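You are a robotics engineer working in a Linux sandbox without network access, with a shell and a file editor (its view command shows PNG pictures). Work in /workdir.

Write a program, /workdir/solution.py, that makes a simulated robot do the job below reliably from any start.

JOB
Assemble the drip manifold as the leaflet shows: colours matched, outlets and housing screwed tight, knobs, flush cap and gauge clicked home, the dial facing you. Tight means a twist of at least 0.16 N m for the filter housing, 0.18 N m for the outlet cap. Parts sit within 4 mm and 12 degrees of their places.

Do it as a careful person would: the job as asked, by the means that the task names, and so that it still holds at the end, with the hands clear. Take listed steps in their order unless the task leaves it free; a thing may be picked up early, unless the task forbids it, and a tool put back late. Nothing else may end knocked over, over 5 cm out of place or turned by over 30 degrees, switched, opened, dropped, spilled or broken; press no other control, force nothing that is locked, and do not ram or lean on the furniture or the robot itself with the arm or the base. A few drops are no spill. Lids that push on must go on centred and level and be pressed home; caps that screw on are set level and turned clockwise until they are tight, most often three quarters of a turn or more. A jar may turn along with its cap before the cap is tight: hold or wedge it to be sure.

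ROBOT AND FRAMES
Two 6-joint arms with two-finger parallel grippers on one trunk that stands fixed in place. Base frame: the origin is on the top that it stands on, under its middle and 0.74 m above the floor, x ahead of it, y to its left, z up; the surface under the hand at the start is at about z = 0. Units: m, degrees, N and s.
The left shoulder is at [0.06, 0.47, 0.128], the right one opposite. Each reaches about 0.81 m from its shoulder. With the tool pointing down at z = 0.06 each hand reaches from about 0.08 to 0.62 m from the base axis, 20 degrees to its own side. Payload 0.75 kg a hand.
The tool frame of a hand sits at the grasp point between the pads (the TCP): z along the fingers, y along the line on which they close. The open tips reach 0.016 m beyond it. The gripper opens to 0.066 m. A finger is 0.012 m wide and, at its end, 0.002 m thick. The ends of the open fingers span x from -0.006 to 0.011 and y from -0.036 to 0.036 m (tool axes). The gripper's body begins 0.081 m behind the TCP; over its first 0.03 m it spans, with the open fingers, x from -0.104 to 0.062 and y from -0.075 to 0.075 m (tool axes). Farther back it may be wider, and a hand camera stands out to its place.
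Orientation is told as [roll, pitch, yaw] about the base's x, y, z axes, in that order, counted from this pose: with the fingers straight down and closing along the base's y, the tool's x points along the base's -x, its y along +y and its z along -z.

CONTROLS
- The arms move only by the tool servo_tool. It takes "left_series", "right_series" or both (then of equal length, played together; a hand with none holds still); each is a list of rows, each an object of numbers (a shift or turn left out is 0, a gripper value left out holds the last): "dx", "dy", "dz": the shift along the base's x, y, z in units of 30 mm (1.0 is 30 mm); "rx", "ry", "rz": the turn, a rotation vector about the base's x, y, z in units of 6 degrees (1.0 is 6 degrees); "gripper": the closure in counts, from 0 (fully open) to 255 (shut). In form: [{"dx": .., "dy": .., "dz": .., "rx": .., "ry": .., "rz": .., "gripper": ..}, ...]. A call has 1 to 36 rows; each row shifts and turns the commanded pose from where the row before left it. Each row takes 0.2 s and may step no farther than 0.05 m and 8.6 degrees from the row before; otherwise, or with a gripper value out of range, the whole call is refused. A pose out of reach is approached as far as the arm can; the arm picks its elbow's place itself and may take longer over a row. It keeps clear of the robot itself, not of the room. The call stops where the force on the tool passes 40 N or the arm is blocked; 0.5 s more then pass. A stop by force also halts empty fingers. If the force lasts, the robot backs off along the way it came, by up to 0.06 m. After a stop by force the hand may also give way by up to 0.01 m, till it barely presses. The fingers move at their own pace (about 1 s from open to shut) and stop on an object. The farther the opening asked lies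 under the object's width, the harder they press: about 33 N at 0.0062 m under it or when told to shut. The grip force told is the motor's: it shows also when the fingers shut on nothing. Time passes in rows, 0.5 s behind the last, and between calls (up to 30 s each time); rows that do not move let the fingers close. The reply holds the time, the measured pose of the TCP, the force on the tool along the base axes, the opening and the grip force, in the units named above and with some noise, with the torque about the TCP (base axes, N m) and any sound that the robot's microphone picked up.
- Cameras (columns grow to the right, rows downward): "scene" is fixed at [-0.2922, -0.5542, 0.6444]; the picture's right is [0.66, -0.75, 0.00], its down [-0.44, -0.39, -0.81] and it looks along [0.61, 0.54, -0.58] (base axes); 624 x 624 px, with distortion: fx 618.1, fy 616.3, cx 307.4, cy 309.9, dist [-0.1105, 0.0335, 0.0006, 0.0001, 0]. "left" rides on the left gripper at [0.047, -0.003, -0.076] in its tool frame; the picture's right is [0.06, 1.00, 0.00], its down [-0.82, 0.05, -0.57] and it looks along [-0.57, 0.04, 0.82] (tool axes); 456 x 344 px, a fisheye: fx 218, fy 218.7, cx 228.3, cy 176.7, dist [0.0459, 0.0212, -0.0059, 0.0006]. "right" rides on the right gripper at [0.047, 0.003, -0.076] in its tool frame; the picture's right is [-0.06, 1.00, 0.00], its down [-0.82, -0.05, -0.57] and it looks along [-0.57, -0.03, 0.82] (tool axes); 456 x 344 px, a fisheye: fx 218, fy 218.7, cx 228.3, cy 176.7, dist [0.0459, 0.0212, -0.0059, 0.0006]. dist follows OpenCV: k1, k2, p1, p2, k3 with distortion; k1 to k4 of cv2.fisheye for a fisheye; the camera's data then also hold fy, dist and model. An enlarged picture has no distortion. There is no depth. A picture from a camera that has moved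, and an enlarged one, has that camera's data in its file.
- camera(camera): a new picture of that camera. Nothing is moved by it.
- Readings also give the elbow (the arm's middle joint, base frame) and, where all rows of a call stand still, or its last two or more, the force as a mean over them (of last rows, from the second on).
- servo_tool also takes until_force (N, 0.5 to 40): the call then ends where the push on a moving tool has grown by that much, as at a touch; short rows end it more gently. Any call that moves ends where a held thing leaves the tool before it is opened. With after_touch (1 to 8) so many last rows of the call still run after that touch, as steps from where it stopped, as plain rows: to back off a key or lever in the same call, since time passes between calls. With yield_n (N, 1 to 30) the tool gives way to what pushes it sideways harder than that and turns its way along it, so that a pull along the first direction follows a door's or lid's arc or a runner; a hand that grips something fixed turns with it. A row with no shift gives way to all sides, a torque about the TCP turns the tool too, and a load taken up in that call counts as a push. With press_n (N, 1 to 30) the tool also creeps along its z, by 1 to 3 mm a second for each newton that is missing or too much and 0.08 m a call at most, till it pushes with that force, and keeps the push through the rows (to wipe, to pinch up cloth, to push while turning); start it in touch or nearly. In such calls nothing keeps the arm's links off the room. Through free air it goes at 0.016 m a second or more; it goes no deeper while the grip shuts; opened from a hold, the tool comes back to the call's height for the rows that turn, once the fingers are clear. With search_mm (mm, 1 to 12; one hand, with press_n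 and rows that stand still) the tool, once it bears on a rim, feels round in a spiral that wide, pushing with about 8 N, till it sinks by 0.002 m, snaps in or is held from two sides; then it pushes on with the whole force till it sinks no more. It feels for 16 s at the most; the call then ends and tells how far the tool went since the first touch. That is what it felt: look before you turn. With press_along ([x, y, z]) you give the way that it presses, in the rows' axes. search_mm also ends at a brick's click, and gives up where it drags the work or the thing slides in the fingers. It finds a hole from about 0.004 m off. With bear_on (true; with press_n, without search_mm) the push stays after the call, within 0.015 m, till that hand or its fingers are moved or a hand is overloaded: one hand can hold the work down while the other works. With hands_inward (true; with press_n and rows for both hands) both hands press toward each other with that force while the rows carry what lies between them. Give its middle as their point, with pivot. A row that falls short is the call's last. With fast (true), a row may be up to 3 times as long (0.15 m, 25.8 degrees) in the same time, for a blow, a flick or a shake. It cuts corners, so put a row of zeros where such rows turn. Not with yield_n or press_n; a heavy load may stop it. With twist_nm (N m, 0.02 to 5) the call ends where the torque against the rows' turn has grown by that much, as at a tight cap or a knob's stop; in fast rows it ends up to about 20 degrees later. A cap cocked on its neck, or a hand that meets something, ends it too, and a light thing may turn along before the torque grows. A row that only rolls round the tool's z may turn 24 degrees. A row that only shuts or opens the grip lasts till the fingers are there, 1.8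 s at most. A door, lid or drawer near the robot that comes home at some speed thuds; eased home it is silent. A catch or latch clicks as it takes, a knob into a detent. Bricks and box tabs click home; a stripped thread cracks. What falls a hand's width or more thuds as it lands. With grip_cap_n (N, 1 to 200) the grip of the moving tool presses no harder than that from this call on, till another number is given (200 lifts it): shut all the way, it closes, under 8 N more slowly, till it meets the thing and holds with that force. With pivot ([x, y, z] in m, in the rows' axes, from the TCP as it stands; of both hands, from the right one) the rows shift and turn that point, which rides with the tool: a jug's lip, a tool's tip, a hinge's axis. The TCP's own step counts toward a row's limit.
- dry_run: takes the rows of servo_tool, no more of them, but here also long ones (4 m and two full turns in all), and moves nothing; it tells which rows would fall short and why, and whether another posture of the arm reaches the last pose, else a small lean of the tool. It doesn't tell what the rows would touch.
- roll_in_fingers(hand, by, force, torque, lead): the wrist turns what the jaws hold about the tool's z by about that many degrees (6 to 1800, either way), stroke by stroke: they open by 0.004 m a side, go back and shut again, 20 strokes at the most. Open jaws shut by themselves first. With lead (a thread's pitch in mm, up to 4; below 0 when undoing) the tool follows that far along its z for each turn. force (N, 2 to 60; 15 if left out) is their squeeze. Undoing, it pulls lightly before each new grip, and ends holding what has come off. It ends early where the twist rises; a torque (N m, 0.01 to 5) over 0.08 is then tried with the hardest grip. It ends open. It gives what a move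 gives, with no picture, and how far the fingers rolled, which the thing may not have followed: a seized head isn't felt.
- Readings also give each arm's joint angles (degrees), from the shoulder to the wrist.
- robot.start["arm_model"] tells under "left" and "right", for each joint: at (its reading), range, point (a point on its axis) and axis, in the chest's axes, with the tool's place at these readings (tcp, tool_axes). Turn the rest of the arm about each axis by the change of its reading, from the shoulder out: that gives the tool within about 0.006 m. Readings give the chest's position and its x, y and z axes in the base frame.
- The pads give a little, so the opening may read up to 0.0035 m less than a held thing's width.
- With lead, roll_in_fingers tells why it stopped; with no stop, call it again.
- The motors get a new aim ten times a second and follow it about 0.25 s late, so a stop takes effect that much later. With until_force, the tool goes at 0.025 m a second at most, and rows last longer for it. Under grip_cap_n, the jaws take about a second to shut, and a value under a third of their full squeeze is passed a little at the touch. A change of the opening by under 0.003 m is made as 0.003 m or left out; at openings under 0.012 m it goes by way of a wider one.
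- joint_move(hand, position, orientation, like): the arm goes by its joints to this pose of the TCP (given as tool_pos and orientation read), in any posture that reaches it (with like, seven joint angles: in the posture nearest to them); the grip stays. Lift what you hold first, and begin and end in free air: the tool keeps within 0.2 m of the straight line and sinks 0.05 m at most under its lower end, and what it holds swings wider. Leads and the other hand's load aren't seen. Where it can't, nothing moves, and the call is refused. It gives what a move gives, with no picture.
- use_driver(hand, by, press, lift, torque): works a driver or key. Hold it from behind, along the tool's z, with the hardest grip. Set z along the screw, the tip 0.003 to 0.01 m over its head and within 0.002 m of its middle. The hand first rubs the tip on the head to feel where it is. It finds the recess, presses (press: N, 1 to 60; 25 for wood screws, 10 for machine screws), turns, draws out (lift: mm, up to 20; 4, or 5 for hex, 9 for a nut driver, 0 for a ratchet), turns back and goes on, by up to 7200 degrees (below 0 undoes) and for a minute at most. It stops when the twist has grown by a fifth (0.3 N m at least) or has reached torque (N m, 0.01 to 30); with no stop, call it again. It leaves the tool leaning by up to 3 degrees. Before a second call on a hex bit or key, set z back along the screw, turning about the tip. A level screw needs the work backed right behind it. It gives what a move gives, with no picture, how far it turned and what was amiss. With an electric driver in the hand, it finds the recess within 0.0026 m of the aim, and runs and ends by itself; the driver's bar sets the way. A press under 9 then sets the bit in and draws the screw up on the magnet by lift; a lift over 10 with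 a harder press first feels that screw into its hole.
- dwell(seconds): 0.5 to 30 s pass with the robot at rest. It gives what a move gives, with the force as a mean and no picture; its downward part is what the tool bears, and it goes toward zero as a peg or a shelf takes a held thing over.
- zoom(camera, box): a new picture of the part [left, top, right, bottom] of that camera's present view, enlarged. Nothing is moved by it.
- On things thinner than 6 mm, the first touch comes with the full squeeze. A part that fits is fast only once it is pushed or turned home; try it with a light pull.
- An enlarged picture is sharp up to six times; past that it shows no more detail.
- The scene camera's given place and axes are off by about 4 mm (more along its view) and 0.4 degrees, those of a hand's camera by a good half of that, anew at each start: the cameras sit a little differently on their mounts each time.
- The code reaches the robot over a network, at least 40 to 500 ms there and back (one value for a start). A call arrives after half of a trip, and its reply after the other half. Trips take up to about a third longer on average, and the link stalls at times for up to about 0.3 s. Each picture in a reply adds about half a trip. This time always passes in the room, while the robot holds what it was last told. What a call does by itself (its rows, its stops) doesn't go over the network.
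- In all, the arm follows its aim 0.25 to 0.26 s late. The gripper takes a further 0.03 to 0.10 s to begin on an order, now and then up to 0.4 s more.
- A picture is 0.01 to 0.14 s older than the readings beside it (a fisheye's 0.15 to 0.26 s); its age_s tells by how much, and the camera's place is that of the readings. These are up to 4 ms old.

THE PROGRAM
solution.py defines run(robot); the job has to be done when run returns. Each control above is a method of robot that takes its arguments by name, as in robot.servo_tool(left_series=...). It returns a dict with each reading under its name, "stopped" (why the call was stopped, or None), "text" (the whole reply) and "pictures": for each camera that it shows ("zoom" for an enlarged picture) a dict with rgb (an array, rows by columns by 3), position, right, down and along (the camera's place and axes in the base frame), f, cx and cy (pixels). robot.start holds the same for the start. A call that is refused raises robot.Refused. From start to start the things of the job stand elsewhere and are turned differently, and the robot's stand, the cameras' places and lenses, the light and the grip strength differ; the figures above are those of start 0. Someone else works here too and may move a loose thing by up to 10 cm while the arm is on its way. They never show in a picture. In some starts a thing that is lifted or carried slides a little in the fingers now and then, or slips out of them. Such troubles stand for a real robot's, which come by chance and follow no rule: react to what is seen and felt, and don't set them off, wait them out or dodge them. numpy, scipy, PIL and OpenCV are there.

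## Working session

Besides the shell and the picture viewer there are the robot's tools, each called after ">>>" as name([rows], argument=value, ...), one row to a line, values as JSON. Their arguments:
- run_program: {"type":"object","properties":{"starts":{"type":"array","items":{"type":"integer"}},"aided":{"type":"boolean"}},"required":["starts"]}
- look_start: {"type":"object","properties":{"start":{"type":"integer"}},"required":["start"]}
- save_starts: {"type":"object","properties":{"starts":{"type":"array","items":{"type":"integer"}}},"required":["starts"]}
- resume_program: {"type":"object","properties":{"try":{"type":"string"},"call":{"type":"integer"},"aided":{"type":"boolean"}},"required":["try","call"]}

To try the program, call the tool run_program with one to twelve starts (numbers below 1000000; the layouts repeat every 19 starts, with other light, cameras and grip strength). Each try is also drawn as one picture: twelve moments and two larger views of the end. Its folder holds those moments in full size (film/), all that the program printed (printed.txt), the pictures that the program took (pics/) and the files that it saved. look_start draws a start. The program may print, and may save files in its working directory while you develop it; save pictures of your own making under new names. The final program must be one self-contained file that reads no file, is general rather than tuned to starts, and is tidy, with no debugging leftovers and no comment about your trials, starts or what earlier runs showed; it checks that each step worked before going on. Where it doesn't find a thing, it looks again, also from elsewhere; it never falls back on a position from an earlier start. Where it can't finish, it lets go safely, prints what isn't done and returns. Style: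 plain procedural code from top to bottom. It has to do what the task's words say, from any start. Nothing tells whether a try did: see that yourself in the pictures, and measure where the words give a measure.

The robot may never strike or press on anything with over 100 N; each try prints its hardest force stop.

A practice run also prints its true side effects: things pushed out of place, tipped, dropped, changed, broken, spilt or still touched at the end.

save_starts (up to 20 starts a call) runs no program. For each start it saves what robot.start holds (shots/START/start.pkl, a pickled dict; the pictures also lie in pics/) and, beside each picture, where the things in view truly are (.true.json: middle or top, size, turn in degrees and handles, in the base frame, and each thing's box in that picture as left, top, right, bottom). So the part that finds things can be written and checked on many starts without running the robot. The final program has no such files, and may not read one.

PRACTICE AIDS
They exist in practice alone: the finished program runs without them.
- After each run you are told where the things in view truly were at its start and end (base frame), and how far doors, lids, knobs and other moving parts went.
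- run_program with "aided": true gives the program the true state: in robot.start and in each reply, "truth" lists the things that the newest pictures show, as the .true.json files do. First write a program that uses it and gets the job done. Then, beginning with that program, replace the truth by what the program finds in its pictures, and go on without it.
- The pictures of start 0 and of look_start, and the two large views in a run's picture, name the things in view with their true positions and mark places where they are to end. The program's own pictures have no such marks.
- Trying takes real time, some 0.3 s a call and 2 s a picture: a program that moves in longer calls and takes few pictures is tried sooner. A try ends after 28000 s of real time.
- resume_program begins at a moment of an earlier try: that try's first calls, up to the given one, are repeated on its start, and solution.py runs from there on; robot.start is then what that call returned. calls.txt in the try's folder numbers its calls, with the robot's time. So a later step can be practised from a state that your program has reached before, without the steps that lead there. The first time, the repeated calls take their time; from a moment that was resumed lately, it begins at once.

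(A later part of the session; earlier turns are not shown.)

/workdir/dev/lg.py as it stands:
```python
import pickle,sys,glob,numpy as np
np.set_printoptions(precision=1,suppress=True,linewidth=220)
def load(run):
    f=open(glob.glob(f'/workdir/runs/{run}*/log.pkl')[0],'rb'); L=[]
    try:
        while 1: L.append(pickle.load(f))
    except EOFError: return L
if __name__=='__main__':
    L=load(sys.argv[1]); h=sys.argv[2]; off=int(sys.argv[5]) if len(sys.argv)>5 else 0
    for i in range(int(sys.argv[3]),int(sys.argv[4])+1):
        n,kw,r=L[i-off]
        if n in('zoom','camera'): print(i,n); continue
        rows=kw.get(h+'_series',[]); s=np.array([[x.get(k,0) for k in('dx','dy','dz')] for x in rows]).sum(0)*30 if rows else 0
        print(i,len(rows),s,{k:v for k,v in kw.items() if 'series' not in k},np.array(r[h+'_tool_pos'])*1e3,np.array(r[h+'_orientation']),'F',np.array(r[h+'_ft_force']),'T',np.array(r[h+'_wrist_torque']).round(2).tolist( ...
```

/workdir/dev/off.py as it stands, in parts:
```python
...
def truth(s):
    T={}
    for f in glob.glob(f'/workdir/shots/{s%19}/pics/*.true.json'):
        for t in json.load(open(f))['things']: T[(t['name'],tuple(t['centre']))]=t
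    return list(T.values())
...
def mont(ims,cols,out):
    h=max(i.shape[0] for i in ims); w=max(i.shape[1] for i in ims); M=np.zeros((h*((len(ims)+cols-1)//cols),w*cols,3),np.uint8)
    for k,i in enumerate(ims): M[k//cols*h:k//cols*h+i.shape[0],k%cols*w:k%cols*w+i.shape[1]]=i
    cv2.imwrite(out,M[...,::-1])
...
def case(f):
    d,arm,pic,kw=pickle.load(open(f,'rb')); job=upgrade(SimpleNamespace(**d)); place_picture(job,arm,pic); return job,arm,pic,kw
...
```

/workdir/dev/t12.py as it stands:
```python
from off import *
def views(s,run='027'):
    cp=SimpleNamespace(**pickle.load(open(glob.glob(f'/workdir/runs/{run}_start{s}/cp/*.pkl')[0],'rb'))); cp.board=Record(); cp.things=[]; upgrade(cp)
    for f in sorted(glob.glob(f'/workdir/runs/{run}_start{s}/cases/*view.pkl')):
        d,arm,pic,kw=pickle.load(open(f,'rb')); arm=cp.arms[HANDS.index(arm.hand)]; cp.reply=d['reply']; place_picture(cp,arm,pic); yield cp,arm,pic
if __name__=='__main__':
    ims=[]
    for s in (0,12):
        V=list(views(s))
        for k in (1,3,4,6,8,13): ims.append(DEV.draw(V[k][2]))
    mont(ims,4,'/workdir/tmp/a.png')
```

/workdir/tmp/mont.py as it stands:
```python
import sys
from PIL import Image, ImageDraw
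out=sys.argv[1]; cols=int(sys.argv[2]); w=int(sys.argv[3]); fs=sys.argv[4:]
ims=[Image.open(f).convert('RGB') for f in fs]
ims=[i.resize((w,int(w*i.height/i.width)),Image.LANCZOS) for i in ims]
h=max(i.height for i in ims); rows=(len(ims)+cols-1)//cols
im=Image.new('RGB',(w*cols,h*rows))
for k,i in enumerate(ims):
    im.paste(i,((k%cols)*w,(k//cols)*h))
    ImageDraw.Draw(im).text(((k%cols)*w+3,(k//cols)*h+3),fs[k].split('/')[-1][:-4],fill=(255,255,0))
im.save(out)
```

```bash
cd /workdir/dev; cat > t24.py <<'E'
from off import *
ims=[]
for f in ['033_start27/cases/0559_hand_screen.pkl','033_start27/cases/0566_check_screen.pkl','033_start28/cases/0726_check_screen.pkl']:
    job,arm,pic,kw=case('/workdir/runs/'+f)
    im=np.clip(255*(pic['rgb']/255.)**.6,0,255).astype(np.uint8)[180:420,110:350]
    ims.append(cv2.resize(im,(600,600),interpolation=cv2.INTER_CUBIC))
mont(ims,3,'/workdir/tmp/a.png')
E
python t24.py; grep -c . ../runs/033_start27/calls.txt; sed -n 560,570p ../runs/033_start27/calls.txt | cut -c1-200
```

```text
1057
560 1088.2 s servo_tool
561 1089.2 s servo_tool
562 1090.4 s servo_tool
563 1091.3 s servo_tool
564 1092.1 s servo_tool
565 1093.1 s servo_tool
566 1093.2 s zoom
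567 1094.9 s servo_tool
568 1095.0 s zoom
569 1095.9 s servo_tool
570 1097.3 s servo_tool
```

View /workdir/tmp/a.png

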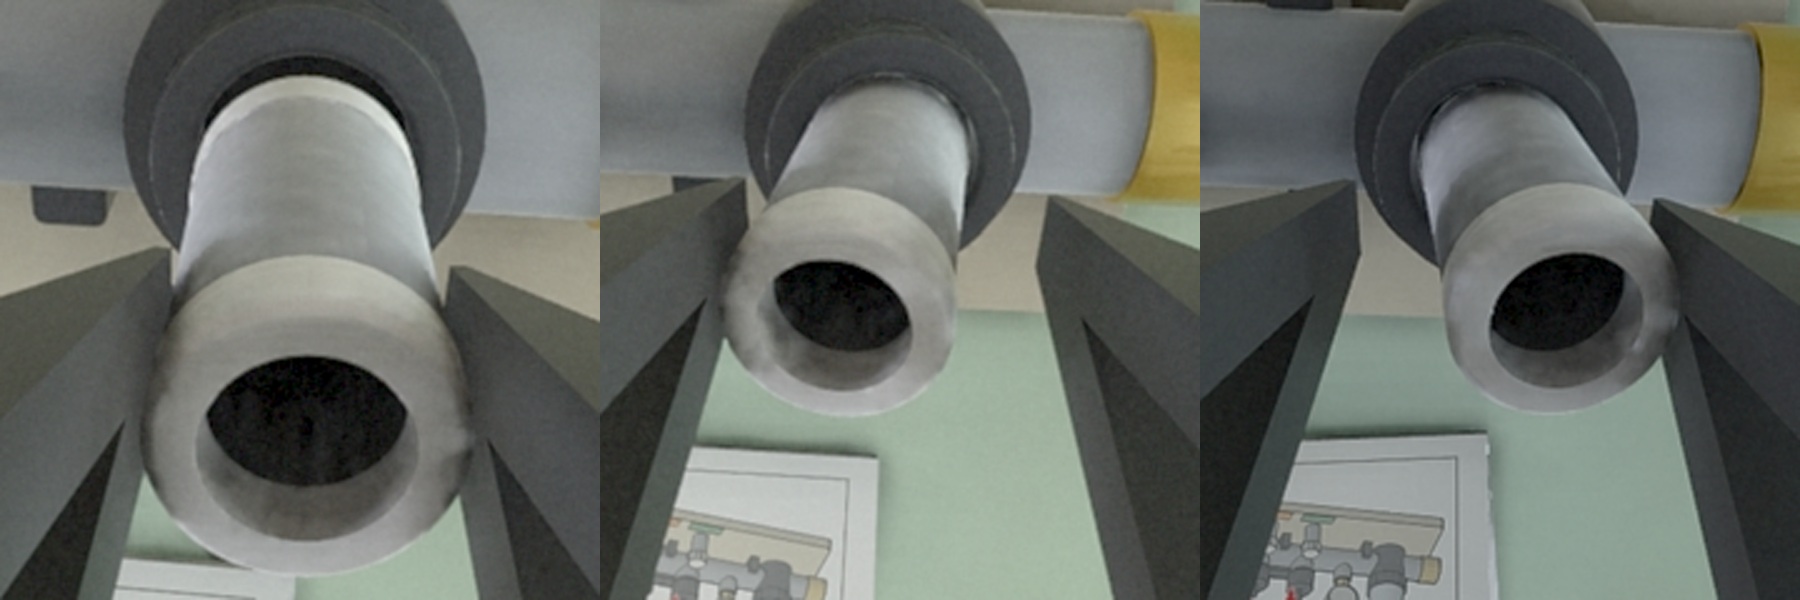

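```bash
cd /workdir; grep -v "things\|CHECKPOINT" runs/033_start25/dev.txt | sed -n 13,75p | cut -c1-230
```

```text
#44 rack [ 407.13 -300.7    -0.26] 0.46
#44 TAKE None knob left [ 0.4   0.42 -0.  ] cost 2.68 tilts 0.00 0.00 room 7.15 t 70.10
#47 gone knob [ 0.4   0.54 -0.  ]
#48 look 0.53 miss [  6.44  -0.65 -57.83] [ 0.2   0.01 -0.27]
#50 look 0.36 miss [-6.35  1.55 -0.07] [ 0.08 -0.6   0.24]
#52 look 0.40 miss [-1.89  0.68  1.22] [-0.17 -0.05 -0.26]
#53 shut t 90.10 F [ 3.64 -1.55  6.81] T [ 0.09  0.28 -0.02] open 23.80 33.50
#55 slid? 0.22 0.25 18
#55 in hand [ 1.45  0.   -2.24  0.15 -0.2   0.26] match 0.22 16
#57 board left match 0.71 218 surprise 1.14 move [ 0.24 -0.96  0.1 ] [ 0.06 -0.07 -0.01]
#59 board left match 0.61 180 surprise 0.88 move [0.26 0.23 0.13] [ 0.   -0.02 -0.03]
#59 slid? 0.25 0.34 20
#59 in hand [ 1.45  0.   -2.24  0.15 -0.2   0.26] match 0.25 12
#59 line up [-0.53 -1.87  6.24]
#60 line up [-0.87  1.66  2.6 ]
#61 line up [0.74 1.01 4.28]
#62 dip [0.51 1.07 8.76] aim 6.00 t 105.70 F [-7.   8.8  4.5] T [-0.16 -0.13 -0.02] open 23.80 33.30
#63 dip [0.61 0.97 8.66] aim 2.00 t 106.70 F [-2.6  4.3 10.4] T [ 0.18  0.21 -0.01] open 23.80 33.50
#64 scribbled [ 1.9  -0.02  8.85] t 113.90 F [-2.9  5.5  5.7] T [-0.41 -0.15 -0.02] open 23.80 33.00
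#65 scribbled [3.27 0.06 8.15] t 121.20 F [-1.8  4.5  7.7] T [-0.36 -0.16  0.  ] open 23.80 33.00
#66 scribbled [2.59 2.74 6.59] t 128.40 F [-4.9  7.6  4.2] T [-0.07 -0.02  0.01] open 22.30 32.70
#70 board left match 0.65 193 surprise 0.34 move [ 0.   -0.16  0.1 ] [ 0.03 -0.03 -0.04]
#70 slid? 0.31 0.24 9
#70 in hand [-0.98  0.18 -3.28  0.16 -0.18  0.26] match 0.31 13
#70 line up [1.91 0.38 6.67]
#71 line up [-0.7  -1.13  7.49]
#72 line up [ 0.57 -0.06  3.95]
#73 dip [-0.39  1.04  6.51] aim 6.00 t 139.50 F [-3.   2.1  5.1] T [ 0.12  0.02 -0.03] open 22.30 33.40
#74 dip [-2.01  0.94  3.27] aim 2.00 t 140.50 F [ 1.4 -3.2  5.8] T [ 0.32  0.17 -0.02] open 22.30 32.60
#74 sunk [-2.01  0.94  3.27] t 140.50 F [ 1.4 -3.2  5.8] T [ 0.32  0.17 -0.02] open 22.30 32.60
#75 pressed 20  t 143.50 F [-0.56 -2.8  21.33] T [0.48 0.22 0.07] open 22.10 32.60
#76 pressed 26  t 146.60 F [-2.03 -0.56 29.83] T [0.69 0.31 0.08] open 22.10 33.40
#79 board left match 0.57 210 surprise 0.91 move [-0.24  0.21  0.32] [-0.06 -0.12  0.06]
#79 check 0.36 31 [ 0.05 -0.44  7.91  0.12  0.04  0.  ]
#82    reply: stopped in row 9 (left hand): the force on the tool passed its limit at 40 N (the readings are from after the stop); the commanded pose is now the measured one | heard None
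#82 TROUBLE the left hand met something: stopped in row 9 (left hand): the force on the tool passed its limit at 40 N (the readings are from after the stop); the commanded pose is now the measured one
#84 TAKE None knob left [0.35 0.05 0.05] cost 2.66 tilts 0.00 0.00 room 7.15 t 157.50
#86 board left match 0.86 307 surprise 0.50 move [-0.1  -0.27  0.01] [ 0.03  0.02 -0.05]
#87 board left match 0.84 309 surprise 2.20 move [0.26 0.44 0.37] [-0.04 -0.13  0.  ]
#87 look 0.00 miss [  0.48  -1.23 -60.21] [-0.13  0.23  0.03]
#89 board left match 0.61 203 surprise 0.68 move [ 0.11 -0.22  0.19] [-0.01 -0.06  0.  ]
#89 look 0.00 miss [-1.85  0.81 -1.2 ] [-0.15 -0.17 -0.08]
#90 shut t 166.30 F [-0.58 -0.09  4.77] T [-0.11  0.    0.01] open 24.70 33.60
#91 turned [-0.    0.    0.04] t 167.60 F [ 0.56 -1.02  5.23] T [-0.12  0.1  -0.01] open 24.70 33.30
#91 sunk [ 0.13 -0.49 -0.  ] t 167.60 F [ 0.56 -1.02  5.23] T [-0.12  0.1  -0.01] open 24.70 33.30
#92 pressed 20  t 170.60 F [ 3.83 -5.79 21.44] T [0.35 0.32 0.01] open 25.00 33.40
#93 pressed 26  t 173.60 F [ 1.93 -2.33 29.17] T [0.5  0.3  0.01] open 25.00 33.00
#96 board left match 0.51 184 surprise 0.43 move [ 0.3  -0.03 -0.14] [ 0.   -0.02 -0.  ]
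#96 check 0.18 11 [-0.08  0.01  3.45 -0.   -0.05 -0.  ]
#97 TROUBLE the knob is not home
#99 TAKE None knob left [0.35 0.05 0.05] cost 2.67 tilts 0.00 0.00 room 7.15 t 180.80
#101 board left match 0.87 311 surprise 0.68 move [-0.29 -0.34 -0.15] [ 0.01  0.03 -0.02]
#102 board left match 0.84 312 surprise 1.88 move [0.19 0.37 0.31] [-0.02 -0.12  0.02]
#102 look 0.00 miss [  0.94  -1.73 -58.22] [-0.24 -0.18  0.47]
#104 board left match 0.55 183 surprise 0.41 move [ 0.17  0.02 -0.09] [ 0.01 -0.02  0.01]
#104 look 0.00 miss [-0.14  0.6  -2.12] [ 0.05 -0.37 -0.24]
#105 shut t 189.50 F [ 0.63 -0.81  5.23] T [0.03 0.07 0.06] open 24.00 33.30
#106 turned [-0.   -0.1  -0.05] t 190.80 F [-1.18  0.06  5.31] T [0.19 0.04 0.03] open 24.00 33.50
#106 sunk [-0.19 -0.   -0.1 ] t 190.80 F [-1.18  0.06  5.31] T [0.19 0.04 0.03] open 24.00 33.50
#107 pressed 20  t 193.80 F [ 0.27 -1.76 21.64] T [0.5  0.16 0.02] open 24.20 33.10
#108 pressed 26  t 196.80 F [-3.21  2.63 28.21] T [0.56 0.23 0.02] open 23.50 32.90
#111 board left match 0.51 187 surprise 0.51 move [ 0.45 -0.22  0.13] [-0.01 -0.01  0.03]
#111 check 0.23 19 [ 0.03 -0.11  6.16  0.05 -0.    0.  ]
```

```bash
cd /workdir; grep "things" runs/033_start25/dev.txt | head -1; python - <<'E'
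import sys; sys.path.insert(0,'/workdir/dev')
from off import *
for t in truth(25): print(t['name'],t['centre'],t.get('tilt'),end='; ')
E
python tmp/mont.py tmp/a.png 4 400 runs/033_start25/ov/00{47,48,52,55,59,79}_*.jpg runs/033_start25/ov/0111_*.jpg $(ls runs/033_start25/ov/*look_screen* | head -1)
```

```text
#44 things  rack[ 0.41 -0.3 ]/1/1.75  cap[0.26 0.04]/0/1.03  knob[ 0.25 -0.15]/0/0.89  knob[ 0.26 -0.23]/0/0.89  stand[0.22 0.24]/0/1.02  flush cap[0.27 0.12]/0/0.87 blue insert[0.2  0.11]/0/0.92  knob[ 0.21 -0.29]/0/0.98  cap[ 0.21 -0.06]/0/0.96 green insert[ 0.2  -0.14]/0/0.84  gauge[0.1  0.28]/90/1.07 orange insert[0.15 0.21]/0/0.84  knob[0.4  0.42]/0/0.76  housing[0.24 0.45]/96/1.01 red insert[0.23 0.32]/0/0.93  cap[0.07 0.22]/0/0.94  knob[ 0.12 -0.13]/0/0.88  knob[0.4  0.54]/0/0.50
drip manifold [0.384, 0.036, 0.039] 0; filter screen [0.39, 0.42, 0.029] 0; flow insert [0.202, -0.142, 0.013] 0; line marker [0.385, -0.297, 0.056] 3; flow insert [0.15, 0.213, 0.013] 0; line marker [0.477, -0.295, 0.056] 3; flow insert [0.196, 0.108, 0.013] 0; line marker [0.339, -0.298, 0.056] 3; flow insert [0.229, 0.318, 0.013] 0; line marker [0.431, -0.296, 0.056] 3; filter housing [0.219, 0.419, 0.025] 96; flush cap [0.274, 0.117, 0.008] 0; pressure gauge [0.122, 0.306, 0.01] 91; outlet cap [0.067, 0.219, 0.021] 0; valve knob [0.256, -0.147, 0.008] 0; outlet cap [0.264, 0.044, 0.021] 0; ls: cannot access 'runs/033_start25/ov/*look_screen*': No such file or directory
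```

View /workdir/tmp/a.png

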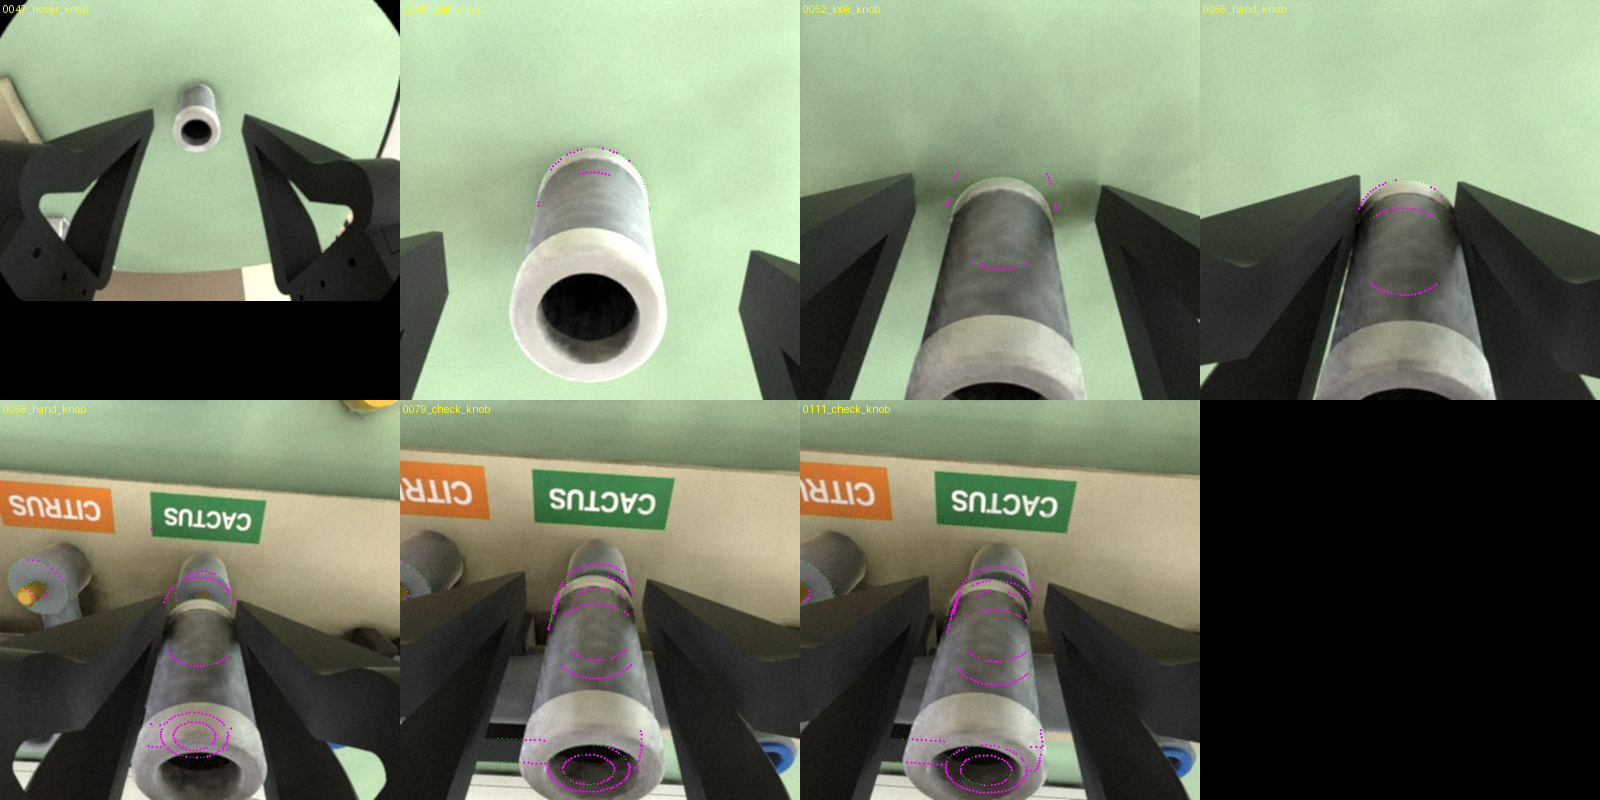

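```bash
cd /workdir/dev; cat t14.py; ls ../runs/*/cases/*_view.pkl | cut -d/ -f3 | sort | uniq -c; for d in ../runs/033*; do echo $d; grep things $d/dev.txt | head -1 | sed 's/\[[^]]*\]//g' | cut -c1-500; done
```

```text
from t12 import *
N={'filter screen':'screen','flow insert':'insert','filter housing':'housing','pressure gauge':'gauge','outlet cap':'cap','valve knob':'knob','flush cap':'flush cap'}
import collections
def report(s,job):
    tr=[t for t in truth(s) if t['name'] in N]; T=trueboard(s)@inv(true_board(job.errors)); out=[]; E=[]
    for t in tr:
        L=[(norm(carry(T,middle_of(job,x))[:2]-t['centre'][:2]),k) for k,x in enumerate(job.things)]; d,k=min(L); x=job.things[k]
        if d>.012 or x.kind!=N[t['name']] or abs(np.arccos(x.pose[2,2])/DEG-t.get('tilt',0))>15: out.append(f"BAD {N[t['name']]} {t['centre'][:2]} nearest {x.kind} d={d*1e3:.0f} tilt {np.arccos(x.pose[2,2])/DEG:.0f} {x.trust:.2f}")
        else: E.append(d*1e3)
    C=collections.Counter(x.kind for x in job.things); want=dict(knob=4,insert=4,cap=4,screen=1,housing=1,gauge=1,stand=1,rack=1,marker=0); want['flush cap']=1
    for k in want:
        if C[k]!=want[k] and not(k=='marker' and C[k]==4): out.append(f'COUNT {k}: '+' '.join(f'{x.colour or ""}{x.pose[:2,3].round(2)}/{np.arccos(x.pose[2,2])/DEG:.0f}/{x.trust:.2f}' for x in job.things if x.kind==k))
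    print(s,'err mm mean %.1f max %.1f'%(np.mean(E),max(E)),'min trust %.2f'%min(x.trust for x in job.things),'|',' ; '.join(out))
if __name__=='__main__':
  for s in map(int,sys.argv[1:]):
    V=list(views(s)); job=V[0][0]; job.board=Record(); job.things=[]; t0=time.time()
    job.fixtures=own_parts(job)+find_leaflet(job,[(a,p) for _,a,p in V]); t1=time.time()
    rack=find_rack(job,[(a,p) for _,a,p in V]); job.things=[rack]+[new_thing('marker',c,shifted(x*MM,0,.005),rack) for x,c in zip((-69,-23,23,69),('blue','green','red','orange'))]
    M=np.array([t['centre'] for t in truth(s) if t['name']=='line marker']); T=trueboard(s)@inv(true_board(job.errors)); print('rack',((T@rack.pose)[:2,3]-M.mean(0)[:2])/MM,round(heading((T@rack.pose)[:,0])/DEG-90-[t['yaw'] for t in truth(s) if t['name']=='line marker'][0],1),round(rack.trust,2),end=' ')
    for _,arm,pic in V: scan(job,arm,pic)
    print('t %.1f %.1f'%(t1-t0,time.time()-t1),end=' '); report(s,job)
     18 027_start0
     18 027_start1
     18 027_start10
     18 027_start12
     18 027_start2
     18 027_start3
     18 027_start4
     18 027_start5
     18 027_start7
     18 027_start8
     18 028_start0
     18 028_start2
     18 028_start3
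     18 028_start7
     18 032_start0
     18 032_start1
     18 032_start2
    255 032_start4
     18 033_start22
     18 033_start24
     41 033_start25
     18 033_start26
    237 033_start27
    270 033_start28
     65 033_start29
     54 033_start30
    236 033_start31
     42 033_start32
../runs/033_start22
#44 things  rack/0/1.81  stand/0/1.03 blue insert/0/0.97  cap/0/0.95  cap/0/0.93  knob/0/0.93 green insert/0/0.91 red insert/0/0.99 orange insert/0/0.94  cap/0/1.04  knob/0/0.92  gauge/90/1.04  knob/0/0.92  knob/0/0.87  housing/96/1.01  screen/0/0.89  cap/0/1.00  flush cap/0/0.91
../runs/033_start24
#41 things  rack/1/1.75  stand/0/0.96  knob/0/0.92  flush cap/0/0.92  knob/0/0.91  cap/0/1.05  knob/0/0.97  cap/0/0.90 green insert/0/0.88  cap/0/1.03 blue insert/0/0.95  knob/0/0.92  housing/96/1.10  gauge/90/1.07 orange insert/0/0.96  screen/0/1.01 red insert/0/0.88  cap/0/0.99
../runs/033_start25
#44 things  rack/1/1.75  cap/0/1.03  knob/0/0.89  knob/0/0.89  stand/0/1.02  flush cap/0/0.87 blue insert/0/0.92  knob/0/0.98  cap/0/0.96 green insert/0/0.84  gauge/90/1.07 orange insert/0/0.84  knob/0/0.76  housing/96/1.01 red insert/0/0.93  cap/0/0.94  knob/0/0.88  knob/0/0.50
../runs/033_start26
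#44 things  rack/0/1.71  gauge/90/1.06  cap/0/0.99  knob/0/0.94  stand/0/1.06  cap/0/1.02 blue insert/0/0.96  flush cap/0/0.85  cap/0/0.93  stand/0/0.75  knob/0/0.98  knob/0/0.91  knob/0/0.94 green insert/0/0.90 orange insert/0/0.80  screen/0/0.98  housing/96/1.09 red insert/0/0.83  cap/0/0.93  knob/0/0.48  knob/0/0.69 orange marker/90/0.62  stand/0/0.65 orange insert/0/0.49
../runs/033_start27
#44 things  rack/0/1.77  cap/0/0.95  cap/0/0.99  cap/0/1.04  knob/0/1.00  knob/0/0.89  screen/0/0.98 blue insert/0/0.99 green insert/0/0.85  knob/0/0.81  knob/0/0.93  cap/0/1.02  stand/0/0.98  housing/96/1.11 red insert/0/0.81  flush cap/0/0.87 orange insert/0/0.91  gauge/90/1.03  cap/90/0.57
../runs/033_start28
#138 things  rack/0/1.75  stand/0/1.04  screen/0/0.99 green insert/0/0.97  cap/0/0.96  cap/0/1.06  knob/0/0.94  flush cap/0/0.89 red insert/0/0.94 blue insert/0/0.99  knob/0/0.91  cap/0/0.94  gauge/90/1.07  housing/96/1.09 orange insert/0/0.89  cap/0/0.97  knob/0/0.95  knob/0/0.88
../runs/033_start29
#135 things  rack/1/1.84  stand/0/1.02  cap/0/0.99  cap/0/0.96 blue insert/0/0.94 green insert/0/0.93  cap/0/1.03  knob/0/0.92 red insert/0/0.91  housing/96/1.08  flush cap/0/0.89  gauge/90/0.98  knob/0/0.90  screen/0/1.00  knob/0/0.94  knob/0/0.96 orange insert/0/0.82  cap/0/0.93
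../runs/033_start30
#135 things  rack/1/1.82  cap/0/0.99  gauge/90/0.98  stand/0/1.00  cap/0/0.95 green insert/0/0.93  knob/0/0.89  knob/0/0.87 blue insert/0/1.00  housing/96/1.11  cap/0/0.94  knob/0/0.96  flush cap/0/0.88  knob/0/0.94 red insert/0/0.92  screen/0/0.96 orange insert/0/0.84  gauge/90/0.58  cap/0/1.00
../runs/033_start31
#44 things  rack/0/1.79  stand/0/1.04  cap/0/0.99  housing/96/0.99  cap/0/0.98  gauge/90/1.06 red insert/0/0.82  flush cap/0/0.93  knob/0/0.91 green insert/0/0.94  cap/0/0.95 blue insert/0/0.99  screen/0/0.88  knob/0/0.96 orange insert/0/0.92  knob/0/0.92  knob/0/0.92 orange marker/90/0.70 orange marker/90/0.61  cap/90/0.60
../runs/033_start32
#88 things  rack/1/1.71  stand/0/1.05  cap/0/0.99 green insert/0/0.94  cap/0/1.04  knob/0/0.81  flush cap/0/0.87  screen/0/0.91  knob/0/0.89  gauge/90/1.00  cap/0/1.00  knob/0/0.93 red insert/0/0.96  cap/0/1.02 orange insert/0/0.85 blue insert/0/0.94  housing/96/1.04
```

```bash
cd /workdir; for d in runs/033*; do echo $d; grep " markers \| rack \[" $d/dev.txt | head -6 | cut -c1-150; done; cat dev/t12.py | head -20; python tmp/mont.py tmp/a.png 4 400 runs/033_start{22,24,25,26}/ov/*_markers.jpg; ls runs/033_start28/pics | sed -n 40,50p
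```

```text
runs/033_start22
#41 markers [0.   0.04 0.8  0.87] [0. 0. 2. 0.]
#44 markers [0.68 0.65 0.54 0.63] [2. 0. 3. 1.]
#44 rack [ 317.02 -356.26   -2.23] 4.47
runs/033_start24
#41 markers [0.65 0.76 0.68 0.78] [2. 0. 3. 1.]
#41 rack [ 417.39 -317.13    0.77] -21.05
runs/033_start25
#41 markers [0.   0.03 0.76 0.85] [0. 1. 2. 0.]
#44 markers [0.84 0.89 0.77 0.85] [2. 0. 3. 1.]
#44 rack [ 407.13 -300.7    -0.26] 0.46
runs/033_start26
#41 markers [0.   0.   0.81 0.86] [0. 0. 2. 0.]
#44 markers [0.64 0.69 0.68 0.54] [1. 2. 0. 3.]
#44 rack [ 411.11 -381.93   -0.89] -10.86
runs/033_start27
#41 markers [0.   0.01 0.79 0.89] [0. 0. 2. 0.]
#44 markers [0.72 0.69 0.53 0.62] [2. 0. 3. 1.]
#44 rack [ 333.92 -229.93   -0.47] 3.78
runs/033_start28
#41 markers [0.   0.02 0.76 0.88] [0. 0. 2. 0.]
#44 markers [0.67 0.42 0.56 0.68] [1. 1. 2. 0.]
#47 markers [0.02 0.8  0.56 0.73] [2. 1. 2. 0.]
#47 TROUBLE the markers in the rack could not be told apart
#88 markers [0.   0.22 0.69 0.85] [0. 1. 2. 0.]
#91 markers [0.68 0.42 0.56 0.68] [1. 1. 2. 0.]
runs/033_start29
#41 markers [0.   0.05 0.77 0.87] [0. 1. 2. 0.]
#44 markers [0.74 0.4  0.55 0.62] [1. 2. 2. 0.]
#47 markers [0.   0.82 0.6  0.73] [0. 1. 2. 0.]
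#47 TROUBLE the markers in the rack could not be told apart
#88 markers [0.   0.29 0.73 0.84] [0. 1. 2. 0.]
#91 markers [0.7  0.41 0.57 0.63] [1. 1. 2. 0.]
runs/033_start30
#41 markers [0.   0.   0.8  0.87] [0. 0. 2. 0.]
#44 markers [0.4  0.5  0.58 0.52] [2. 2. 0. 3.]
#47 markers [0.27 0.77 0.68 0.84] [2. 0. 3. 1.]
#47 TROUBLE the markers in the rack could not be told apart
#88 markers [0.   0.   0.8  0.89] [0. 0. 2. 0.]
#91 markers [0.74 0.4  0.53 0.65] [1. 2. 2. 0.]
runs/033_start31
#41 markers [0.   0.06 0.76 0.88] [0. 1. 2. 0.]
#44 markers [0.46 0.62 0.69 0.65] [1. 2. 0. 3.]
#44 rack [ 292.63 -364.74   -2.96] -9.16
runs/033_start32
#41 markers [0.   0.   0.81 0.89] [0. 0. 2. 0.]
#44 markers [0.56 0.49 0.43 0.43] [2. 0. 0. 1.]
#47 markers [0.22 0.66 0.63 0.81] [1. 0. 3. 1.]
#47 TROUBLE the markers in the rack could not be told apart
#88 markers [0.71 0.86 0.79 0.94] [2. 0. 3. 1.]
#88 rack [ 496.57 -378.48    0.17] 3.74
from off import *
def views(s,run='027'):
    cp=SimpleNamespace(**pickle.load(open(glob.glob(f'/workdir/runs/{run}_start{s}/cp/*.pkl')[0],'rb'))); cp.board=Record(); cp.things=[]; upgrade(cp)
    for f in sorted(glob.glob(f'/workdir/runs/{run}_start{s}/cases/*view.pkl')):
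        d,arm,pic,kw=pickle.load(open(f,'rb')); arm=cp.arms[HANDS.index(arm.hand)]; cp.reply=d['reply']; place_picture(cp,arm,pic); yield cp,arm,pic
if __name__=='__main__':
    ims=[]
    for s in (0,12):
        V=list(views(s))
        for k in (1,3,4,6,8,13): ims.append(DEV.draw(V[k][2]))
    mont(ims,4,'/workdir/tmp/a.png')
044_right.png
046_right.json
046_right.png
049_right.json
049_right.png
050_zoom.json
050_zoom.png
052_right.json
052_right.png
053_zoom.json
053_zoom.png
```

```bash
cd /workdir; awk '/STEP 9/{f=1} f' runs/033_start30/dev.txt | grep -v "things" | cut -c1-200 | head -42; echo; grep -v "things" runs/033_start30/dev.txt | grep -B9 "did not get hold of the knob" | cut -c1-200
```

```text
#435 CHECKPOINT STEP 9 cap t 1509 cpu 53
#435 TAKE None cap right [ 0.15 -0.36 -0.  ] cost 4.00 tilts 0.00 0.00 room 9.45 t 784.90
#439 look 0.61 miss [  3.33   0.22 -63.95] [ 0.32 -0.5  -0.18]
#441 look 0.62 miss [  3.19   0.63 -59.29] [ 0.24 -0.41 -0.14]
#443 look 0.63 miss [  3.25   0.77 -58.92] [ 0.2  -0.5  -0.14]
#445 look 0.63 miss [  3.31   1.07 -58.73] [ 0.17 -0.52 -0.13]
#447 shut t 801.10 F [-2.44 -1.57  6.3 ] T [-0.29  0.26 -0.01] open 0.00 22.50
#447 TROUBLE the fingers did not get hold of the cap
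#447 CHECKPOINT trouble t 1534 cpu 54
#449 TAKE None cap right [ 0.15 -0.36  0.  ] cost 2.22 tilts 0.09 0.00 room 9.45 t 804.30
#452 look 0.66 miss [  0.01   1.72 -64.81] [ 0.88 -0.29  0.39]
#454 look 0.63 miss [  0.2    1.9  -63.18] [ 0.88 -0.34  0.4 ]
#456 look 0.62 miss [  0.24   2.11 -62.97] [ 0.88 -0.42  0.31]
#458 look 0.61 miss [  0.45   2.19 -62.77] [ 1.02 -0.39  0.31]
#460 shut t 814.00 F [-2.12 -1.97  4.06] T [-0.12  0.14 -0.04] open 0.00 21.00
#460 TROUBLE the fingers did not get hold of the cap
#460 CHECKPOINT trouble t 1554 cpu 56
#462 TAKE None cap right [ 0.15 -0.36  0.  ] cost 2.05 tilts 0.11 0.00 room 9.45 t 817.20
#465 look 0.65 miss [  2.27   2.31 -72.2 ] [ 0.44 -0.32  0.52]
#467 look 0.65 miss [  2.63   2.56 -70.81] [ 0.51 -0.39  0.52]
#469 look 0.64 miss [  2.72   2.69 -70.41] [ 0.48 -0.51  0.53]
#471 look 0.67 miss [  2.81   2.76 -70.2 ] [ 0.61 -0.51  0.53]
#473 shut t 827.30 F [-2.94 -2.67  4.94] T [-0.15  0.15  0.01] open 0.00 19.90
#473 TROUBLE the fingers did not get hold of the cap
#473 CHECKPOINT trouble t 1576 cpu 58
#475 TAKE None cap right [ 0.15 -0.36  0.  ] cost 2.33 tilts 0.28 0.00 room 9.45 t 830.50
#478 look 0.65 miss [  2.81   1.6  -69.76] [ 0.42 -0.56  0.04]
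#480 look 0.64 miss [  2.18   0.65 -63.2 ] [ 0.41 -0.55  0.01]
#482 look 0.63 miss [  2.26   0.87 -62.92] [ 0.4  -0.62  0.02]
#484 look 0.62 miss [  2.33   1.   -62.7 ] [ 0.49 -0.7   0.02]
#486 shut t 840.50 F [-0.17  0.32  6.29] T [-0.29  0.28 -0.03] open 0.00 20.60
#486 TROUBLE the fingers did not get hold of the cap
#486 CHECKPOINT trouble t 1599 cpu 60
#488 TAKE None cap right [ 0.15 -0.36  0.  ] cost 2.57 tilts 0.54 0.00 room 9.45 t 843.90
#491 look 0.64 miss [  0.18   1.13 -62.23] [ 0.73 -0.55  0.22]
#493 look 0.62 miss [  0.33   1.26 -60.71] [ 0.85 -0.64  0.23]
#495 look 0.66 miss [  0.43   1.23 -60.57] [ 0.85 -0.72  0.23]
#497 look 0.64 miss [  0.5    1.32 -60.37] [ 0.94 -0.86  0.24]
#499 shut t 853.60 F [-2.01 -1.82  3.75] T [-0.06  0.11 -0.01] open 0.00 22.90
#499 TROUBLE the fingers did not get hold of the cap
#499 CHECKPOINT trouble t 1620 cpu 61
#501 TAKE None cap right [ 0.15 -0.36  0.  ] cost 2.95 tilts 0.90 0.00 room 9.45 t 856.80

#159 CHECKPOINT STEP 1 knob t 473 cpu 22
#159 TAKE None knob right [ 0.12 -0.22 -0.  ] cost 2.63 tilts 0.00 0.00 room 7.15 t 270.80
#163 look 0.20
#163 TROUBLE the knob cannot be taken as planned
#163 CHECKPOINT trouble t 491 cpu 24
#165 TAKE None knob right [ 0.26 -0.22 -0.  ] cost 2.75 tilts 0.00 0.00 room 7.15 t 284.60
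#168 look 0.30 miss [ -0.81   8.66 -60.88] [ 0.84 -0.24  0.13]
#170 look 0.00 miss [ 1.05 -1.14  1.13] [-0.24  0.15  0.21]
#171 shut t 294.60 F [ 2.25 -3.11 12.45] T [ 0.16 -0.26  0.03] open 0.00 22.90
#171 TROUBLE the fingers did not get hold of the knob
```

```bash
cd /workdir; grep -v "things" runs/033_start31/dev.txt | grep -B14 "reply: stopped in row . (right" | cut -c1-170 | head -70
```

```text
#81 dip [-0.4  -0.32  7.4 ] aim 6.00 t 134.00 F [1.9 0.7 8.2] T [-0.16  0.23  0.01] open 24.80 29.30
#82 dip [-0.2  -0.32  7.2 ] aim 2.00 t 134.90 F [-6.4 -8.4  7.3] T [0.04 0.01 0.  ] open 24.80 28.80
#83 scribbled [-0.13 -0.45  0.18] t 142.10 F [4.  2.7 4.3] T [-0.07  0.    0.05] open 24.80 29.10
#83 sunk [-0.13 -0.45  0.18] t 142.10 F [4.  2.7 4.3] T [-0.07  0.    0.05] open 24.80 29.10
#84 pressed 20  t 145.10 F [ 2.99  2.16 21.44] T [-0.35  0.22  0.02] open 24.80 28.60
#85    reply: None | heard snap
#85 pressed 26 snap t 148.00 F [-1.1  -3.15 26.42] T [-0.33  0.31  0.03] open 24.40 29.10
#88 board right match 0.73 332 surprise 0.77 move [0.17 0.06 0.29] [ 0.01 -0.05  0.01]
#88 check 0.53 48 [-0.03 -0.    0.01  0.02 -0.04 -0.  ]
#89 CHECKPOINT STEP 2 knob t 294 cpu 16
#89 TAKE None knob right [ 0.43 -0.46 -0.  ] cost 2.77 tilts 0.00 0.00 room 7.15 t 152.60
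#91 gone marker [ 0.49 -0.5   0.  ]
#92 look 0.50 miss [  3.11   1.04 -60.78] [-0.31 -0.31 -0.23]
#94 look 0.63 miss [ -8.63   1.47 -17.84] [-0.42  2.57  0.12]
#95    reply: stopped in row 6 (right hand): the force on the tool passed its limit at 43 N (the readings are from after the stop); the commanded pose is now the measured
#95 TROUBLE the right hand met something: stopped in row 6 (right hand): the force on the tool passed its limit at 43 N (the readings are from after the stop); the comman
#95 CHECKPOINT trouble t 312 cpu 19
#97 TAKE None knob right [ 0.59 -0.35 -0.  ] cost 2.65 tilts 0.00 0.00 room 7.15 t 165.40
#100 look 0.20
#100 TROUBLE the knob cannot be taken as planned
#100 CHECKPOINT trouble t 325 cpu 20
#104 board right match 0.70 145 surprise 1.16 move [-0.08  1.01  0.86] [0.16 0.04 0.04]
#104 TAKE None knob right [ 0.43 -0.46 -0.  ] cost 2.77 tilts 0.03 0.00 room 7.15 t 174.50
#107 look 0.56 miss [  2.69   3.27 -61.91] [-0.46 -0.13  0.03]
#109 look 0.64 miss [ -6.27   1.22 -17.05] [-0.12  2.14 -0.53]
#110    reply: stopped in row 7 (right hand): the force on the tool passed its limit at 44 N (the readings are from after the stop); the commanded pose is now the measure
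--
#115 look 0.14
#115 TROUBLE the knob cannot be taken as planned
#115 CHECKPOINT trouble t 362 cpu 25
#117 TAKE None knob right [ 0.43 -0.46 -0.  ] cost 2.92 tilts 0.04 0.00 room 7.15 t 194.10
#120 look 0.23
#120 TROUBLE the knob cannot be taken as planned
#120 CHECKPOINT trouble t 375 cpu 27
#122 TAKE None knob right [ 0.6  -0.35 -0.  ] cost 2.65 tilts 0.00 0.00 room 7.15 t 201.70
#125 look 0.25
#125 TROUBLE the knob cannot be taken as planned
#125 CHECKPOINT trouble t 387 cpu 29
#127 TAKE None knob right [ 0.43 -0.46 -0.  ] cost 2.77 tilts 0.04 0.00 room 7.15 t 208.70
#130 look 0.65 miss [  0.22   1.07 -66.07] [-0.4   0.3  -0.07]
#132 look 0.44 miss [ -3.46   0.31 -12.14] [-0.02  1.84 -0.24]
#133    reply: stopped in row 9 (right hand): the force on the tool passed its limit at 45 N (the readings are from after the stop); the commanded pose is now the measure
#133 TROUBLE the right hand met something: stopped in row 9 (right hand): the force on the tool passed its limit at 45 N (the readings are from after the stop); the comma
#133 CHECKPOINT trouble t 409 cpu 31
#135 TAKE None knob right [ 0.43 -0.46 -0.  ] cost 2.90 tilts 0.09 0.00 room 7.15 t 221.60
#138 look 0.44 miss [  1.5    0.91 -58.38] [ 0.21 -0.39 -0.19]
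#140 look 0.42 miss [ -5.85  -1.12 -15.63] [-0.71  2.38 -0.05]
#141    reply: stopped in row 8 (right hand): the force on the tool passed its limit at 44 N (the readings are from after the stop); the commanded pose is now the measure
```

```bash
cd /workdir; python dev/lg.py 033_start30 right 436 447 | cut -c1-260; python dev/lg.py 033_start31 right 90 96 | cut -c1-260;  python tmp/mont.py tmp/a.png 4 400 runs/033_start30/ov/04{38,39,41}_*.jpg runs/033_start30/ov/0168_*.jpg runs/033_start31/ov/009[124]_*.jpg runs/033_start30/ov/0170_*.jpg
```

```text
436 0 0 {} [ 297.3 -507.   236.9] [-2.6  1.3 -2.1] F [ 0.4 -0.1 -0.3] T [0.0, 0.01, -0.01] 0.0364  
437 17 [-147.9  134.9 -164.3] {} [ 150.5 -371.3   84.3] [-1.   3.3 74.8] F [-2.1 -0.8  7.6] T [-0.26, 0.11, -0.03] 0.0563  
438 camera
439 zoom
440 10 [ -0.1  -0.4 -62.7] {} [ 150.2 -371.7   80.1] [-1.   3.2 74.8] F [-1.4 -2.   8. ] T [-0.32, 0.27, -0.01] 0.0563  
441 zoom
442 9 [  0.5  -0.2 -58.5] {} [ 150.1 -371.9   79.8] [-0.9  3.2 74.8] F [-1.  -2.1  7.2] T [-0.28, 0.25, -0.01] 0.0563  
443 zoom
444 9 [  0.6   0.  -58.2] {} [ 150.  -372.2   79.6] [-0.9  3.2 74.8] F [-1.7 -1.6  7.7] T [-0.23, 0.23, 0.0] 0.0563  
445 zoom
446 9 [  0.7   0.3 -58. ] {} [ 149.9 -372.4   79.4] [-0.9  3.3 74.8] F [-1.7 -1.7  6.7] T [-0.22, 0.24, -0.01] 0.0563  
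447 1 [0 0 0] {'grip_cap_n': 200} [ 150.2 -372.    79.1] [-1.   3.1 74.8] F [-1.3 -1.8  5. ] T [-0.29, 0.26, -0.01] 0.0  
90 14 [  18.  -339.3  -60.3] {} [ 424.7 -458.1   77. ] [ 1.4  0.8 14.6] F [1.4 0.7 5.2] T [-0.08, 0.27, 0.02] 0.0464  
91 camera
92 zoom
93 11 [  2.6   2.3 -60.6] {} [ 436.8 -458.7   33.4] [ 0.7 -2.  14.1] F [ 4.9 -4.2 33.2] T [2.27, 1.27, 0.39] 0.0464  
94 zoom
95 9 [ -9.6   1.3 -17.3] {} [ 431.2 -460.7   33.3] [ 1.  -0.5 13.8] F [-0.6  0.2  3.6] T [0.51, -0.05, 0.05] 0.0464 stopped in row 6 (right hand): the force on the to 
96 1 [0 0 0] {'grip_cap_n': 200} [ 431.1 -460.7   33.4] [ 1.  -0.5 13.8] F [-0.1  0.6  2.2] T [0.31, -0.06, -0.01] 0.0464  
```

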